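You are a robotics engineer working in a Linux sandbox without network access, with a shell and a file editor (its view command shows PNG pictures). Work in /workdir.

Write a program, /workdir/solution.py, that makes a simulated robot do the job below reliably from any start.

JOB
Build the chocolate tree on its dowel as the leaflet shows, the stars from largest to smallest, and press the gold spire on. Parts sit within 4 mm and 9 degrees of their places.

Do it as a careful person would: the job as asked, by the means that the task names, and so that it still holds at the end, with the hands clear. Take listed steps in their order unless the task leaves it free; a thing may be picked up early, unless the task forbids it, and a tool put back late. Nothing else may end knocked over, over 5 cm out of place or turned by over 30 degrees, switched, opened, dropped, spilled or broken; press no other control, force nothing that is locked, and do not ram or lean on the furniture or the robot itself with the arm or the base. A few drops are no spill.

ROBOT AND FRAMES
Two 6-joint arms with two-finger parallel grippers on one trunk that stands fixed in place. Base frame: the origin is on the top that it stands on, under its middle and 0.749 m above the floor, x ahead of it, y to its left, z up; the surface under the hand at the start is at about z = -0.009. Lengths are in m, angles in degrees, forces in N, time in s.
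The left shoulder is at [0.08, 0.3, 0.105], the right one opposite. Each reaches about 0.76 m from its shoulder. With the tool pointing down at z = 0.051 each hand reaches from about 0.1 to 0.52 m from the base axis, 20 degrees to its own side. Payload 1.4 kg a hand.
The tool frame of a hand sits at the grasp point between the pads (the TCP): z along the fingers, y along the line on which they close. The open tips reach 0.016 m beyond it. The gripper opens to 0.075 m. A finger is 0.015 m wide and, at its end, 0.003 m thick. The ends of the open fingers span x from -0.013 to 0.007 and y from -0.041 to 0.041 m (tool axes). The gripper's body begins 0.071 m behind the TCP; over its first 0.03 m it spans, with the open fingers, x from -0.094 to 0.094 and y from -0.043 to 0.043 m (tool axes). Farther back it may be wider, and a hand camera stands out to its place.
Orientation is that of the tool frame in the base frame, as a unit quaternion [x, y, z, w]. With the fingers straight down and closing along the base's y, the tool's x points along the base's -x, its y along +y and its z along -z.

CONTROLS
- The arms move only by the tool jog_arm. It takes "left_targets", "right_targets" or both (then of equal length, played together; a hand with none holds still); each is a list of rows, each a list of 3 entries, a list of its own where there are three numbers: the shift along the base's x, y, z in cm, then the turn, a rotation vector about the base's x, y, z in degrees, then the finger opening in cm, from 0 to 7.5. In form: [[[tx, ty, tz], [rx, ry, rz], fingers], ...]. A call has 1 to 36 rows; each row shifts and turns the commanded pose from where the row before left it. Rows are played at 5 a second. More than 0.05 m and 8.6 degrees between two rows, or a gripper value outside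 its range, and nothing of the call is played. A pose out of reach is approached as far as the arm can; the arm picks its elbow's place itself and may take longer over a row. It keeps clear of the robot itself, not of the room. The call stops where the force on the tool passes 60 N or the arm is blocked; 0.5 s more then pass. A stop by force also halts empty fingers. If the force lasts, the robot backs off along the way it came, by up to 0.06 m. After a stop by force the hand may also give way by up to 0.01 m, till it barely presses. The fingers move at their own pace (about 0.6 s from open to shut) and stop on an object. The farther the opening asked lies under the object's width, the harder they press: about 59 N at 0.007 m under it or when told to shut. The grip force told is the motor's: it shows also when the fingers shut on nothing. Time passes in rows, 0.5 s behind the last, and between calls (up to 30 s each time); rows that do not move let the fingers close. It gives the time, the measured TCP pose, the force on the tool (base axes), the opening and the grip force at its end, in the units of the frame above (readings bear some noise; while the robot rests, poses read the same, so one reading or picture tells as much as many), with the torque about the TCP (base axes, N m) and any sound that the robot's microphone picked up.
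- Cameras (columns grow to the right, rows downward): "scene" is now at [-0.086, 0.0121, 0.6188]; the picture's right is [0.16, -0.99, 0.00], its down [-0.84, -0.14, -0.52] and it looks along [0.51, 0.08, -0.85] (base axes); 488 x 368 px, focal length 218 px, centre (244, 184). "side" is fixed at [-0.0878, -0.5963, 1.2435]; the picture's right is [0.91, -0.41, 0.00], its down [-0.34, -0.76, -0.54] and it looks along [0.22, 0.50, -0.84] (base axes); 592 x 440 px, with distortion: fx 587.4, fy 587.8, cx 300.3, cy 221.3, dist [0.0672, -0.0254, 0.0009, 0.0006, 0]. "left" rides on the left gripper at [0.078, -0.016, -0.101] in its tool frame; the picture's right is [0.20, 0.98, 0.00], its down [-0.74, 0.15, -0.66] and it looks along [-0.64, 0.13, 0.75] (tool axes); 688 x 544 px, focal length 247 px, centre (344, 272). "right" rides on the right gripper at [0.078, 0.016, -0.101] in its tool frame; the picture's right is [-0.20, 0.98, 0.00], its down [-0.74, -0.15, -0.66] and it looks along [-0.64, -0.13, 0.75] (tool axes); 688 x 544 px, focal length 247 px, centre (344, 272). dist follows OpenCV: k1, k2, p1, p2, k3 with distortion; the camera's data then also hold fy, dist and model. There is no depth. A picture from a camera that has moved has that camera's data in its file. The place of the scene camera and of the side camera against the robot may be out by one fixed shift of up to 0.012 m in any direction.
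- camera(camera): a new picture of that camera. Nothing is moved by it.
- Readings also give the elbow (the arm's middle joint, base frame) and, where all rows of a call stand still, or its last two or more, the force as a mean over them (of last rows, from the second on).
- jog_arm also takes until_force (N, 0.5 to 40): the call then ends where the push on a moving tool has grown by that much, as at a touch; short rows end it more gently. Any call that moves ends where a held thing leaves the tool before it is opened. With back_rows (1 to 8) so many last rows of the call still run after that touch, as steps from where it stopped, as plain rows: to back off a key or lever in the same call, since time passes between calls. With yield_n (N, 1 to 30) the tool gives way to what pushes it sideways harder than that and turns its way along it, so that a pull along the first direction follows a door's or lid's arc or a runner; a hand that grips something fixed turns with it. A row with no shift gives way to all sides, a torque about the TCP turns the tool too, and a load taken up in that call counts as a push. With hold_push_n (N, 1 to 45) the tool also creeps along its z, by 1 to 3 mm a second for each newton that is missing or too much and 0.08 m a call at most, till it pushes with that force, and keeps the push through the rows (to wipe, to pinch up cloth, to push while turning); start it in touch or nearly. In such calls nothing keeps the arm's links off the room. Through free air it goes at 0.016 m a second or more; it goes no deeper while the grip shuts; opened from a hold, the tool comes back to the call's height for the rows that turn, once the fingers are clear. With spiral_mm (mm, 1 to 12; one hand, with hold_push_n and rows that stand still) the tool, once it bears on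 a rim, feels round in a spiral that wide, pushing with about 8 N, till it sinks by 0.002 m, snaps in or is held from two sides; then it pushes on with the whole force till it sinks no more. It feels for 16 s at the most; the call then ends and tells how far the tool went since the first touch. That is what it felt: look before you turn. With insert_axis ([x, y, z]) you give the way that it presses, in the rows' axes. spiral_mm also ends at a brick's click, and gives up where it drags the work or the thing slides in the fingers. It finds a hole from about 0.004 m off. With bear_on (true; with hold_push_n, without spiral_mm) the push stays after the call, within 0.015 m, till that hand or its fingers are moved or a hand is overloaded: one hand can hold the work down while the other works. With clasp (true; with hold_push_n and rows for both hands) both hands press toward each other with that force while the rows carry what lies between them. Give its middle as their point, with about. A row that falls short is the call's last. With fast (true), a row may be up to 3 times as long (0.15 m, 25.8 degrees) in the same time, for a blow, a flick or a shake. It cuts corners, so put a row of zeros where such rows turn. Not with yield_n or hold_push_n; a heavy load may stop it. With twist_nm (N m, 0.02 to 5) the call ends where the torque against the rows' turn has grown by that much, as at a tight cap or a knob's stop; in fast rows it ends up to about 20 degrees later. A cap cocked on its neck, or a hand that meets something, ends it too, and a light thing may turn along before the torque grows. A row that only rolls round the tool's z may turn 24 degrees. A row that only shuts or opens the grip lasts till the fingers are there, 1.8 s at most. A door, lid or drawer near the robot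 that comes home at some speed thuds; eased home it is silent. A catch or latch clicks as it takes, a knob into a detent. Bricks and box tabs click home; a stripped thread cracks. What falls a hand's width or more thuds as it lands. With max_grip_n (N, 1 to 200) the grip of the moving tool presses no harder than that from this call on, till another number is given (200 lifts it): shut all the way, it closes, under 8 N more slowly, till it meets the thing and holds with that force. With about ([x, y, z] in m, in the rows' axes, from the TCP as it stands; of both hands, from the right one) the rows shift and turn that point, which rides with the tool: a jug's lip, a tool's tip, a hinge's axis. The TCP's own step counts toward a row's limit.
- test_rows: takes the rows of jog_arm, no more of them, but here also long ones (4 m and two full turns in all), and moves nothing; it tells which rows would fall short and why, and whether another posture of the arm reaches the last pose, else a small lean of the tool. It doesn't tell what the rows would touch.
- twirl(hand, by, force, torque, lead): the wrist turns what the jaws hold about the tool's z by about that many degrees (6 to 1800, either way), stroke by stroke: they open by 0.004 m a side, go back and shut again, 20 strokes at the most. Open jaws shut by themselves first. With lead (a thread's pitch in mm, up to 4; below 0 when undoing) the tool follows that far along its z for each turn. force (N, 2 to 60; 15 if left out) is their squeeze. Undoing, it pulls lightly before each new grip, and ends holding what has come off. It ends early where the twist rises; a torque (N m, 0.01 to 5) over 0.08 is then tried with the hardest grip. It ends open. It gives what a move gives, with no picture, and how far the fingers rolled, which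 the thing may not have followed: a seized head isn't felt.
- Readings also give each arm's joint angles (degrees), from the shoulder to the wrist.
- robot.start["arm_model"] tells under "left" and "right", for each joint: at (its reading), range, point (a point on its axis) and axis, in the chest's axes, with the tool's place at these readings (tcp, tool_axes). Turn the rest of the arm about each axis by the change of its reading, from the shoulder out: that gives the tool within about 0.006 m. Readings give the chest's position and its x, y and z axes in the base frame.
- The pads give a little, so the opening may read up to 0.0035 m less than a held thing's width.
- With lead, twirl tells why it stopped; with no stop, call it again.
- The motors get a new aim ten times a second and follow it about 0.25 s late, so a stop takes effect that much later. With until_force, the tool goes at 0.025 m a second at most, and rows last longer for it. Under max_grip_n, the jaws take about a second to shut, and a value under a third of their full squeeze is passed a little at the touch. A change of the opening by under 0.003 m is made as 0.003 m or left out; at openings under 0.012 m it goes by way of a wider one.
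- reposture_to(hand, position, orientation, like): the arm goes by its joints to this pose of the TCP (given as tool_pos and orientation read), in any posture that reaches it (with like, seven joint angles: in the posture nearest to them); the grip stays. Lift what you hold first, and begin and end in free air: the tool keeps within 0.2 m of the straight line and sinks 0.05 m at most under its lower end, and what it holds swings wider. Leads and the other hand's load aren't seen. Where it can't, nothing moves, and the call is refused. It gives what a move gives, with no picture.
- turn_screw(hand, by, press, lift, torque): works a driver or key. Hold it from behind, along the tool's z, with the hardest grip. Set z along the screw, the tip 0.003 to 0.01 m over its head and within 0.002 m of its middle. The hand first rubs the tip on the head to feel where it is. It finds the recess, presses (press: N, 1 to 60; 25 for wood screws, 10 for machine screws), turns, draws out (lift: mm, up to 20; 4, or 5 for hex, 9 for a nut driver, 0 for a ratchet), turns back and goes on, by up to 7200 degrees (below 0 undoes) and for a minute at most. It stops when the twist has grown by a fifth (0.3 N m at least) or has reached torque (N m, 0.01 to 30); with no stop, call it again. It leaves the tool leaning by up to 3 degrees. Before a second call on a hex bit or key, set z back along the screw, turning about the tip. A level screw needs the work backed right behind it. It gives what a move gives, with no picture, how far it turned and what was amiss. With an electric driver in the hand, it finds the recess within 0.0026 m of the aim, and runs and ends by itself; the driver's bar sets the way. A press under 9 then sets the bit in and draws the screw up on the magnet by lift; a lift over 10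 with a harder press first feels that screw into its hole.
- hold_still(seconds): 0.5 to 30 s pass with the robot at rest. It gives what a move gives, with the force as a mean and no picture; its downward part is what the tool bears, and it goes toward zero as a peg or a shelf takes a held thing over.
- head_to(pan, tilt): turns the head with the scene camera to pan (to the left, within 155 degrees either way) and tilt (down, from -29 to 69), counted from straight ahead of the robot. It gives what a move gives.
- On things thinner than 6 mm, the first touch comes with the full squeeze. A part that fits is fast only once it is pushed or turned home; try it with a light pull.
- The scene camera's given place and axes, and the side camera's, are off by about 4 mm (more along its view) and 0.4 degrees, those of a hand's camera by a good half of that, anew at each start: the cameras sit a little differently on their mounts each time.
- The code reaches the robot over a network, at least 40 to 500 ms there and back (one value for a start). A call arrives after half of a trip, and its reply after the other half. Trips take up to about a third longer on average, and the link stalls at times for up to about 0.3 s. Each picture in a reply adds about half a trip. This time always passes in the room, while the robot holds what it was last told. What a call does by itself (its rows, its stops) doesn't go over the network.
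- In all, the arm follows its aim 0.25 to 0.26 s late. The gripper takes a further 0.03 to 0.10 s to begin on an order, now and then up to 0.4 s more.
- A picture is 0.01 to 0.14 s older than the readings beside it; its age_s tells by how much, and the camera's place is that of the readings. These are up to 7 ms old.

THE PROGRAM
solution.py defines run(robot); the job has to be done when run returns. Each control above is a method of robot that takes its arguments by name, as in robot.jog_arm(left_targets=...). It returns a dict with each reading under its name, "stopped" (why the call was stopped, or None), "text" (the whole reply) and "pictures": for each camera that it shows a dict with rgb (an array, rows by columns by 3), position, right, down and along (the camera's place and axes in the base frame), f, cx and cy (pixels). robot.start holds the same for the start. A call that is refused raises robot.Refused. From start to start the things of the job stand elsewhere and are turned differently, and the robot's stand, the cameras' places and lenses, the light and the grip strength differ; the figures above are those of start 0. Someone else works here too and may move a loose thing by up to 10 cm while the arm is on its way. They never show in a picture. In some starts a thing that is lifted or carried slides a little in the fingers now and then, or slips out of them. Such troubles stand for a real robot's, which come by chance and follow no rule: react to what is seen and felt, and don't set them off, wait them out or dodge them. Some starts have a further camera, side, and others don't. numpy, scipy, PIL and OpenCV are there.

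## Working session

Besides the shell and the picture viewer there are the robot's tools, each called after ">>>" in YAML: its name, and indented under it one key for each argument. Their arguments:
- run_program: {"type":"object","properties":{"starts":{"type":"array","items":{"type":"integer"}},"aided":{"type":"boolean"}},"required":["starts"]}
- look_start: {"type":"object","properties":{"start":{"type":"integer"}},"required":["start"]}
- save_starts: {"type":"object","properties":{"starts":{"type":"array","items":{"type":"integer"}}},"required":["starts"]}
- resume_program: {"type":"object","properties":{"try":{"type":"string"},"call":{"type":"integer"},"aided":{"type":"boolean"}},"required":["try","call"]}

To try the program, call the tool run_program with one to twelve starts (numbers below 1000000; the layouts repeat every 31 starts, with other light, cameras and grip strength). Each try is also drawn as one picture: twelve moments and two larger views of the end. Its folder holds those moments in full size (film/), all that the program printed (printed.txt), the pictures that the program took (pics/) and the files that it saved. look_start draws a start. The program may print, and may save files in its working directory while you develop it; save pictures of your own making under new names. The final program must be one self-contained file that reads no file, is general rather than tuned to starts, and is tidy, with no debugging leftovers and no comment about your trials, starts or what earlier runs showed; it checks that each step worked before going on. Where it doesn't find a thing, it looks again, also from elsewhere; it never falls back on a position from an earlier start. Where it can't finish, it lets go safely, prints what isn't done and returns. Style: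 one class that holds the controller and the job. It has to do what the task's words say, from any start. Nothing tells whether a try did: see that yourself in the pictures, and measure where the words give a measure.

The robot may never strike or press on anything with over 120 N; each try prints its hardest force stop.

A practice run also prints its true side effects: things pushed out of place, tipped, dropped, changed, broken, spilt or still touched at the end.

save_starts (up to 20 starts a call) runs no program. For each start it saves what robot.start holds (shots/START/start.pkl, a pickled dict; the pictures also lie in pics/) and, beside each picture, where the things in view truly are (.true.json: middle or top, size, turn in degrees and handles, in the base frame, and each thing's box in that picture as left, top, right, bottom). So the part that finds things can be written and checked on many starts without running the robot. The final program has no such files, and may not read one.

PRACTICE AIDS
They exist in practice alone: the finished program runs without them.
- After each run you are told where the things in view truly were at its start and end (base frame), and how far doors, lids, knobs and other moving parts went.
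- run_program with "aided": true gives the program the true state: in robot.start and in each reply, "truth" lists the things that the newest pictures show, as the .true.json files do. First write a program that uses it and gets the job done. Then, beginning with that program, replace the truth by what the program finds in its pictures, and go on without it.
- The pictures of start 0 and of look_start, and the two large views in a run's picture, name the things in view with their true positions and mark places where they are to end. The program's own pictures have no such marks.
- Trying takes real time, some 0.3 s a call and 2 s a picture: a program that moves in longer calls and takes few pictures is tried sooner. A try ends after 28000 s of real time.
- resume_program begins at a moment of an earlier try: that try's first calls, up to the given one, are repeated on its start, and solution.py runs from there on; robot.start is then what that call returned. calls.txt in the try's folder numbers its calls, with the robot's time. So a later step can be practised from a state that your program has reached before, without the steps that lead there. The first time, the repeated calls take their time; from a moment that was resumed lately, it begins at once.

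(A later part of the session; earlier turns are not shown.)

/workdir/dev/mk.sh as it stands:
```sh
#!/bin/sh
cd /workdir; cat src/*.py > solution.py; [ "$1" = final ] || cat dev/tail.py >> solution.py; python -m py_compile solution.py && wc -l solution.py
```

```bash
cd /workdir && cp -r src dev/src_078 && sh dev/mk.sh final && sed -n 1,420p solution.py
```

```text
2138 solution.py
"""Builds the chocolate tree on its dowel and presses the spire on.

One Kalman filter holds the errors of both arms and of the cameras together with the pose of
every thing. It is fed by fitting the outlines of the things to the edges in each picture.
Lengths are in m and angles in radians, unless a name or a comment says otherwise.
"""
from functools import lru_cache
from itertools import islice, product
from types import SimpleNamespace as Record

import cv2
import numpy as np
from scipy import ndimage
from scipy.sparse.csgraph import dijkstra
from scipy.spatial import ConvexHull
from scipy.spatial.transform import Rotation

MM = 1e-3
DEG = np.pi / 180
UP = np.array([0.0, 0.0, 1.0])

# The parts, as the leaflet orders them. A star is given by the radii of its tips and notches.
STARS = {"star 1": (66, 28.8), "star 2": (58, 26.8), "star 3": (50, 24.8),
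         "star 4": (43, 22.8), "star 5": (36, 20.8), "star 6": (29, 18.8)}
ORDER = ["trunk", "star 1", "ring", "star 2", "ring", "star 3", "ring", "star 4", "ring",
         "star 5", "ring", "star 6", "spire"]
FOOT_TOP = 24 * MM
DOWEL_TOP = 206 * MM

# The arms: joint ranges, joint stiffness in N m / rad and the TCP as seen from the wrist.
JOINT_LOW = np.array([-148, -88, 2, -88, 2, -118]) * DEG
JOINT_HIGH = np.array([173, 118, 175, 88, 178, 118]) * DEG
STIFFNESS = np.array([370.0, 370.0, 400.0, 17.0, 17.0, 17.0])
UPPER_ARM, FOREARM, WRIST_LINK, ELBOW_BEND = 0.264, 0.25224, 0.0741, 13.76 * DEG
WRIST_TO_TCP = np.array([0.044, 0.0, 0.1663])
MAX_GAP = 75 * MM
FLAT = np.array([6.3, 7.5, -30]) * MM  # a point on the flat back of a shut finger
PADS = np.array([1.0, 0.0, 10.0]) * MM  # where the fingers touch a part

# How the job is done.
HOVER = 50 * MM       # over the table, before a part is taken or put down
APPROACH = 25 * MM    # over the dowel, before a part is threaded
MIDFIELD = np.array([0.33, 0.0, 0.0])  # where both arms reach well
DETOUR = 3.0          # the cost of putting a part down on the way to take it anew
CREEP = np.array([0.4 * MM, 0.15 * MM, 0.4 * MM, 0.3 * DEG, 0.8 * DEG, 0.3 * DEG])  # of a part in the fingers
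GENTLE = 8            # a grip, in N, that soft chocolate stands
FIRM = 25             # a grip, in N, that holds a star level
PAD_GIVE = 0.055 * MM  # for each newton of grip
PRESS = 76.0          # the hardest push that is asked of an arm, in N; it gives about 0.7 of it


# ---------------------------------------------------------------- poses

def vec(x, y, z):
    return np.stack(np.broadcast_arrays(x, y, z), -1).astype(float)


def norm(v):
    return np.linalg.norm(v, axis=-1)


def frame(place=(0, 0, 0), axes=np.eye(3)):
    """Homogeneous poses; like all helpers here it takes one item or a batch."""
    place = np.asarray(place, float)
    pose = np.zeros(np.broadcast_shapes(place.shape[:-1], axes.shape[:-2]) + (4, 4))
    pose[..., :3, :3], pose[..., :3, 3], pose[..., 3, 3] = axes, place, 1
    return pose


def turn(v):
    return Rotation.from_rotvec(np.reshape(v, (-1, 3))).as_matrix().reshape(np.shape(v) + (3,))


def turn_vector(axes):
    return Rotation.from_matrix(axes.reshape(-1, 3, 3)).as_rotvec().reshape(axes.shape[:-1])


def to_pose(step):
    return frame(step[..., :3], turn(step[..., 3:]))


def to_step(pose):
    return np.concatenate([pose[..., :3, 3], turn_vector(pose[..., :3, :3])], -1)


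def inverse(pose):
    return np.linalg.inv(pose)


def apply(pose, points):
    return points @ np.swapaxes(pose[..., :3, :3], -1, -2) + pose[..., None, :3, 3]


def moved(pose, by):
    return frame(pose[..., :3, 3] + by, pose[..., :3, :3])


def bearing(heading):
    return vec(np.cos(heading), np.sin(heading), 0)


def heading_of(v):
    return np.arctan2(v[..., 1], v[..., 0])


def wrap(angle, period=2 * np.pi):
    return (angle + period / 2) % period - period / 2


def attitude(heading, tilt):
    """Tool axes with a level grip line; tilt 0 points down, 90 degrees along the heading."""
    ahead, tilt = bearing(heading), np.asarray(tilt, float)[..., None]
    z = np.sin(tilt) * ahead - np.cos(tilt) * UP
    x = -np.cos(tilt) * ahead - np.sin(tilt) * UP
    return np.stack([x, np.cross(z, x), z], -1)


# ---------------------------------------------------------------- arm kinematics

def arm_base(side):
    return np.array([0.06, 0.3 * side, 0.105])


def arm_chain(side, q):
    """Points on the six joint axes, the axes and the tool pose; side is 1 on the left."""
    out = bearing(-side * q[..., 0])
    across = np.cross(UP, out)

    def link(pitch):
        return np.sin(pitch)[..., None] * out + np.cos(pitch)[..., None] * UP

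    pitch = q[..., 1:4].sum(-1)
    sway, roll = side * (q[..., 4:5] - np.pi / 2), -side * q[..., 5:6]
    shoulder = arm_base(side) + 0.02 * out
    elbow = shoulder + UPPER_ARM * link(q[..., 1])
    forearm = elbow + FOREARM * link(q[..., 1] + q[..., 2] - ELBOW_BEND)
    wrist = forearm + WRIST_LINK * link(pitch)
    z = np.cos(sway) * link(pitch) + np.sin(sway) * across
    hinge = link(pitch + np.pi / 2)
    x = np.cos(roll) * hinge + np.sin(roll) * np.cross(z, hinge)
    axes = np.stack([x, np.cross(z, x), z], -1)
    points = np.stack([shoulder - 0.02 * out, shoulder, elbow, forearm, wrist, wrist], -2)
    spins = np.stack([0 * out - side * UP, across, across, across, side * hinge, -side * z], -2)
    return points, spins, frame(wrist + axes @ WRIST_TO_TCP, axes)


def arm_joints(side, tool):
    """Joint angles for tool poses; a pose too far away gives a straight elbow, out of range."""
    wrist = tool[..., :3, 3] - tool[..., :3, :3] @ WRIST_TO_TCP - arm_base(side)
    heading = heading_of(wrist)
    out, x, z = bearing(heading), tool[..., :3, 0], tool[..., :3, 2]
    pitch = np.arctan2((z * out).sum(-1), z[..., 2]) % (2 * np.pi)
    r = norm(wrist[..., :2]) - 0.02 - WRIST_LINK * np.sin(pitch)
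    h = wrist[..., 2] - WRIST_LINK * np.cos(pitch)
    cosine = (r * r + h * h - UPPER_ARM ** 2 - FOREARM ** 2) / (2 * UPPER_ARM * FOREARM)
    bend = np.arccos(np.clip(cosine, -1, 1))
    lift = np.arctan2(r, h) - np.arctan2(FOREARM * np.sin(bend), UPPER_ARM + FOREARM * np.cos(bend))
    sway = np.arcsin(np.clip((z * np.cross(UP, out)).sum(-1), -1, 1))
    hinge = np.cos(pitch)[..., None] * out - np.sin(pitch)[..., None] * UP
    roll = np.arctan2((x * np.cross(z, hinge)).sum(-1), (x * hinge).sum(-1))
    return np.stack([-side * heading, lift, bend + ELBOW_BEND, pitch - lift - bend - ELBOW_BEND,
                     np.pi / 2 + side * sway, -side * roll], -1)


def joint_room(q):
    """How far joint angles are from the ends of their ranges and from a stretched elbow."""
    return np.minimum(np.minimum(q - JOINT_LOW, JOINT_HIGH - q).min(-1),
                      (q[..., 2] - ELBOW_BEND - 12 * DEG) / 2)


def joint_distance(a, b):
    """About how far the hand moves from one set of joint angles to another."""
    return norm((a - b) * [0.4, 0.4, 0.3, 0.22, 0.16, 0.1])


def press_lead(side, q):
    """How far the joints' aims must lead their angles for a finger's flat to push down with 1 N."""
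    points, spins, tool = arm_chain(side, q)
    return (np.cross(apply(tool, FLAT[None]) - points, -UP) * spins).sum(-1) / STIFFNESS


def base_distance(places):
    return np.min([norm((places - arm_base(side))[..., :2]) for side in (1, -1)], 0)


def prospect(places):
    """From 0 to 1: how well places on the table lie in the arms' reach, and so may hold a part."""
    margins = np.array([0.76 - base_distance(places), 0.7 - abs(places[..., 1]), 3 * places[..., 0] + 0.12])
    return np.clip(margins / 0.17, 0, 1).prod(0)


def weight_torques(side, q):
    points, spins, tool = arm_chain(side, q)
    middles = (points[..., 1:5, :] + points[..., 2:, :]) / 2
    hand = apply(tool, np.array([[-0.035, 0.0, -0.085]]))
    masses = np.concatenate([middles[..., :1, :], middles, hand], -2)
    weights = 9.81 * np.triu(np.tile([0, 1.2, 1.2, 0.4, 0.35, 0.8], (6, 1)))
    levers = weights @ masses - weights.sum(1)[:, None] * points
    return (np.cross(levers, -UP) * spins).sum(-1)


# ---------------------------------------------------------------- shapes

def convex(points):
    points = np.reshape(points, (-1, 3))
    planes = np.unique(ConvexHull(points).equations.round(6), axis=0)
    centre = (points.min(0) + points.max(0)) / 2
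    return Record(planes=planes, centre=centre, radius=norm(points - centre).max())


def box(xs, ys, zs):
    return convex(np.array([(x, y, z) for x in xs for y in ys for z in zs]) * MM)


def solid(edges, pieces, flanks=None, shine=0.0):
    """A shape; shine is the share of its outline that reflections are expected to spoil."""
    edges = np.vstack(edges)
    return Record(edges=edges, pieces=pieces, flanks=flanks, shine=shine,
                  radius=norm(edges[:, :2]).max(), height=edges[:, 2].max())


def edge_line(a, b, face, other, spacing, sharp=True):
    """Samples of a straight edge: place, run, the normals of its two faces, and sharpness."""
    count = max(1, round(norm(b - a) / spacing))
    places = a + np.outer((np.arange(count) + 0.5) / count, b - a)
    return np.c_[places, np.tile(np.r_[(b - a) / count, face, other, sharp], (count, 1))]


def lathe(profile, cuts, shine=0.0, spacing=0.7 * MM):
    """A turned shape from (radius, height) corners in mm; cuts part it into convex pieces."""
    profile = np.array(profile, float) * MM
    runs = np.diff(profile, axis=0)
    normals = runs[:, ::-1] * [1, -1] / norm(runs)[:, None]
    edges = []
    for (r, z), a, b in zip(profile[1:], normals, normals[1:]):
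        count = int(np.clip(2 * np.pi * r / spacing, 8, 240))
        out = bearing(np.arange(count) * 2 * np.pi / count)
        edges.append(np.c_[r * out + z * UP, np.cross(UP, out) * 2 * np.pi * r / count,
                           a[0] * out + a[1] * UP, b[0] * out + b[1] * UP,
                           np.full(count, a @ b < 0.6)])
    flanks = [edge_line(vec(a[0], 0, a[1]), vec(b[0], 0, b[1]), vec(n[0], 0, n[1]), UP, spacing)
              for a, b, n in zip(profile, profile[1:], normals) if n[0] > 0.1]
    around = bearing(np.arange(16) * np.pi / 8)
    pieces = [convex([r * around + z * UP for r, z in profile[a:b + 1]]) for a, b in cuts]
    return solid(edges, pieces, np.vstack(flanks), shine)


def bead(radius, height):
    return lathe([(4.5, 1), (4.5, 0), (radius, 0), (radius, height), (4.5, height), (4.5, height - 1)],
                 [(2, 3)])


def star(tip, notch):
    point = np.array([[tip, -2.3, 0], [tip, 2.3, 0], [notch * 0.866, notch * 0.5, 0]]) * MM
    corners = np.vstack([point @ turn(UP * k * np.pi / 3).T for k in range(6)])
    nexts = np.roll(corners, -1, 0)
    faces = np.cross(nexts - corners, UP) / norm(nexts - corners)[:, None]
    top = 12 * MM * UP
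    edges = [bead(14, 12).edges]
    edges[0] = edges[0][norm(edges[0][:, :2]) < 5 * MM]
    for lift, flat in ((0 * top, -UP), (top, UP)):
        edges += [edge_line(a + lift, b + lift, n, flat, MM) for a, b, n in zip(corners, nexts, faces)]
    edges += [edge_line(a, a + top, n, m, MM, False)
              for a, n, m in zip(corners, faces, np.roll(faces, 1, 0))]
    bars = [corners[(np.array([-1, 0, 1, 2, 8, 9, 10, 11]) + 3 * k) % 18] for k in range(3)]
    return solid(edges, [convex([bar, bar + top]) for bar in bars])


def squashed(shape, across, share):
    """A flat shape that has lost a share of its width across a direction."""
    scale = np.eye(3) - share * np.outer(across, across)
    pieces = [Record(planes=np.c_[p.planes[:, :3] @ inverse(scale), p.planes[:, 3]], centre=p.centre, radius=p.radius)
              for p in shape.pieces]
    return solid([np.c_[shape.edges[:, :3] @ scale, shape.edges[:, 3:6] @ scale, shape.edges[:, 6:]]], pieces)


def leaflet(lean=27 * DEG):
    """A leaning A3 card with its boldest print; it looks along -y from the middle of its lower edge."""
    rise, face = vec(0, np.sin(lean), np.cos(lean)), vec(0, -np.cos(lean), np.sin(lean))
    strokes = [[(-210, 297), (210, 297), (210, 0), (-210, 0), (-210, 297)],
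               [(-20, 14), (2, 80), (24, 14), (-20, 14)], [(-190, 184), (200, 184)], [(-190, 97), (60, 97)],
               (136, 46) + 34 * bearing(np.linspace(0, 2 * np.pi, 17))[:, :2]]
    strokes = [np.array([vec(u, 0, 0) + h * rise for u, h in stroke]) * MM for stroke in strokes]
    edges = [edge_line(a, b, face, face, 4 * MM) for line in strokes for a, b in zip(line, line[1:])]
    body = convex(np.r_[strokes[0], vec([-0.21, 0.21], 0.195, 0)])
    return solid(edges, [body])


@lru_cache(64)
def gripper(gap_mm):
    """The fingers' outline as the hand camera sees it, the hand's solids, and balls that fill it."""
    rim = np.array([(6.3, 19.3, -40.7), (6.2, 7.6, -12.5), (6.3, 2.7, 14.8), (5.8, 0.1, 14.2),
                    (-4.4, 0, 14.4), (-17.3, 0.1, 0.3), (-53.3, 2.6, -39.2)])
    sections = [(14.8, -4.5, 2.7), (-12.5, -29, 7.6), (-41, -55, 19.5), (-71, -90, 26)]
    finger = ([(x, 1.2, 13, 2.5) for x in (-3, 4)] + [(x, 2, 6, 3) for x in (-9, -3, 3.5)]
              + [(x, 3, -3, 4.5) for x in (-16, -7, 2)] + [(x, 4, -14, 6.5) for x in (-24, -12, 0)]
              + [(x, 6, -27, 9) for x in (-34, -18, -2)] + [(x, 9, -42, 12) for x in (-46, -25, -4)]
              + [(x, 11, -58, 14) for x in (-60, -32, -6)])
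    balls = [(x, y, -86, 19) for x in (-78, -44, -10) for y in (-32, 0, 32)]
    balls += [(-44, 0, -115, 34), (-44, 0, -145, 36), (5, 0, -115, 22), (45, 0, -115, 22)]
    balls += [(x, y, z, 13) for x, z in ((83, -106), (91, -115)) for y in (-26, -9, 9, 26)]
    pieces = [box((-94, 8), (-50, 50), (-105, -66)), box((-76, -12), (-32, 32), (-200, -100))]
    edges, facing = [], vec(0.6, 0, -0.8)
    for side in (1, -1):
        def place(points):
            return (np.array(points, float) + [0, gap_mm / 2, 0]) * [1, side, 1] * MM

        edges += [edge_line(a, b, facing, facing, MM) for a, b in zip(place(rim), place(rim)[1:])]
        rings = [place([(x, y, z) for x in (back, 6.3) for y in (0, thick)]) for z, back, thick in sections]
        pieces += [convex(pair) for pair in zip(rings, rings[1:])]
        balls += [(x, side * (y + gap_mm / 2), z, r) for x, y, z, r in finger]
    return Record(edges=edges, pieces=pieces, balls=np.array(balls) * MM)


SHAPES = {name: star(*radii) for name, radii in STARS.items()}
SHAPES["trunk"] = bead(18.8, 26)
SHAPES["ring"] = bead(14, 14)
SHAPES["leaflet"] = leaflet()
SHAPES["foot"] = lathe([(1, 0), (75, 0), (75, 21), (72, 24), (4, 24), (4, 203), (2.5, 206), (0.1, 206)],
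                       [(1, 3), (4, 6)])
SHAPES["spire"] = lathe([(5.2, 1), (5.2, 0), (11.9, 0), (11.9, 18.8), (9, 21), (9, 24), (11, 26.4), (12.3, 29.2),
                         (13, 32.2), (12.8, 35.3), (12, 38.3), (10.5, 41), (8.4, 43.2), (5.8, 44.9), (1.4, 68),
                         (0.1, 68)], [(2, 4), (5, 13), (13, 14)], shine=0.15)


def shape_edges(shape, eye):
    """The edges of a shape that face an eye: places, runs, and the outward side of silhouettes."""
    place, run, a, b = (shape.edges[:, i:i + 3] for i in (0, 3, 6, 9))
    front_a, front_b = (((eye - place) * n).sum(1) > 0 for n in (a, b))
    rim = front_a != front_b
    keep = rim | (front_a & (shape.edges[:, 12] > 0))
    found = [np.c_[place, run, (a + b) * rim[:, None]][keep]]
    if shape.flanks is not None:
        r, z, dr, dz, nr, nz = shape.flanks[:, [0, 2, 3, 5, 6, 8]].T[..., None]
        cosine = ((r - nz / nr * (eye[2] - z)) / max(norm(eye[:2]), MM))[:, 0]
        for side in (1, -1):
            out = bearing(heading_of(eye) + side * np.arccos(np.clip(cosine, -1, 1)))
            found.append(np.c_[r * out + z * UP, dr * out + dz * UP, nr * out + nz * UP][abs(cosine) < 1])
    found = np.vstack(found)
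    return found[:, :3], found[:, 3:6], found[:, 6:]


def passes_within(points, eye, centres, radii):
    """For each point and ball, whether the ray from the point to the eye meets the ball."""
    rays, centres = points - eye, centres - eye
    along, length = rays @ centres.T, (rays * rays).sum(1)[:, None]
    t = np.clip(along / length, 0, 1)
    return (centres * centres).sum(1) - 2 * t * along + t * t * length < radii ** 2


def screened(pieces, points, eye, grow):
    """Whether convex pieces, grown by a margin, stand between points and the eye."""
    near = passes_within(points, eye, np.array([p.centre for p in pieces]),
                         np.array([p.radius + 2 * grow for p in pieces]))
    hit = np.zeros(len(points), bool)
    for k in np.flatnonzero(near.any(0)):
        normals, offsets = pieces[k].planes[:, :3], pieces[k].planes[:, 3] - grow
        a, b = points[near[:, k]] @ normals.T + offsets, normals @ eye + offsets
        t = a / (a - b + 1e-12)
        enter = np.where(a > 0, np.where(b > 0, 2, t), 0).max(1)
        hit[near[:, k]] |= enter < np.where(b > 0, t, 1).min(1)
    return hit


# ---------------------------------------------------------------- pictures

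def picture_pose(picture):
    axes = np.c_[picture["right"], picture["down"], picture["along"]]
    return frame(picture["position"], Rotation.from_matrix(axes).as_matrix())


def pixels(view, points):
    return points[..., :2] / np.maximum(points[..., 2:], MM) * view.focal + view.centre


def in_picture(view, uv, border=3):
    return ((uv > border) & (uv < view.size - 1 - border)).all(-1)


def sample(image, uv):
    uv = np.asarray(uv, np.float32)
    return cv2.remap(image, uv[..., 0], uv[..., 1], cv2.INTER_LINEAR)


def edge_field(image, full):
    """The doubled direction of the colour gradient, of unit length from a contrast of full on."""
    gx, gy = cv2.Sobel(image, -1, 1, 0, scale=0.125), cv2.Sobel(image, -1, 0, 1, scale=0.125)
    xx, xy, yy = (gx * gx).sum(2), (gx * gy).sum(2), (gy * gy).sum(2)
    power = xx + yy + 1e-6
    return np.dstack([xx - yy, 2 * xy]) * (np.minimum(np.sqrt(power) / full, 1) / power)[..., None]


def agreement(field, uv, normals):
    """From -1 to 1: how well the picture's edges at uv run across the normals."""
    doubled = np.c_[normals[:, 0] ** 2 - normals[:, 1] ** 2, 2 * normals[:, 0] * normals[:, 1]]
    return (sample(field, uv) * doubled).sum(-1)


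def nearest_edges(view, uv, normals, reach):
    """Along each normal, the way to the best edge, its contrast, and +1 if it gets brighter."""
    ts = np.arange(-reach - 1, reach + 1.01, 0.5)
    line = uv[:, None] + normals[:, None] * ts[:, None]
    beside = (normals[:, ::-1] * [1, -1])[:, None]
    colours = sum(sample(view.image, line + k * beside) for k in (-0.8, 0, 0.8)) / 3
    change = colours[:, 2:] - colours[:, :-2]
    slope, ts = norm(change), ts[1:-1]
    peak = (slope[:, 1:-1] >= slope[:, 2:]) & (slope[:, 1:-1] > slope[:, :-2])
    merit = peak * np.sqrt(slope[:, 1:-1]) * np.exp(-0.8 * (ts[1:-1] / reach) ** 2)
    i, j = np.arange(len(uv)), merit.argmax(1) + 1
    a, b, c = slope[i, j - 1], slope[i, j], slope[i, j + 1]
    way = ts[j] + 0.25 * np.clip((a - c) / np.minimum(a - 2 * b + c, -1e-6), -2, 2)
    return way, b * (merit.max(1) > 0), np.tanh(change[i, j].sum(-1) / 60)


def trace(view, shape, pose, hidden=None, spacing=2.5):
    """The visible outline of a shape posed in the camera's frame, a sample every few pixels."""
    eye = inverse(pose)[:3, 3]
    place, run, outward = shape_edges(shape, eye)
    seen = apply(pose, place)
    uv = pixels(view, seen)
```

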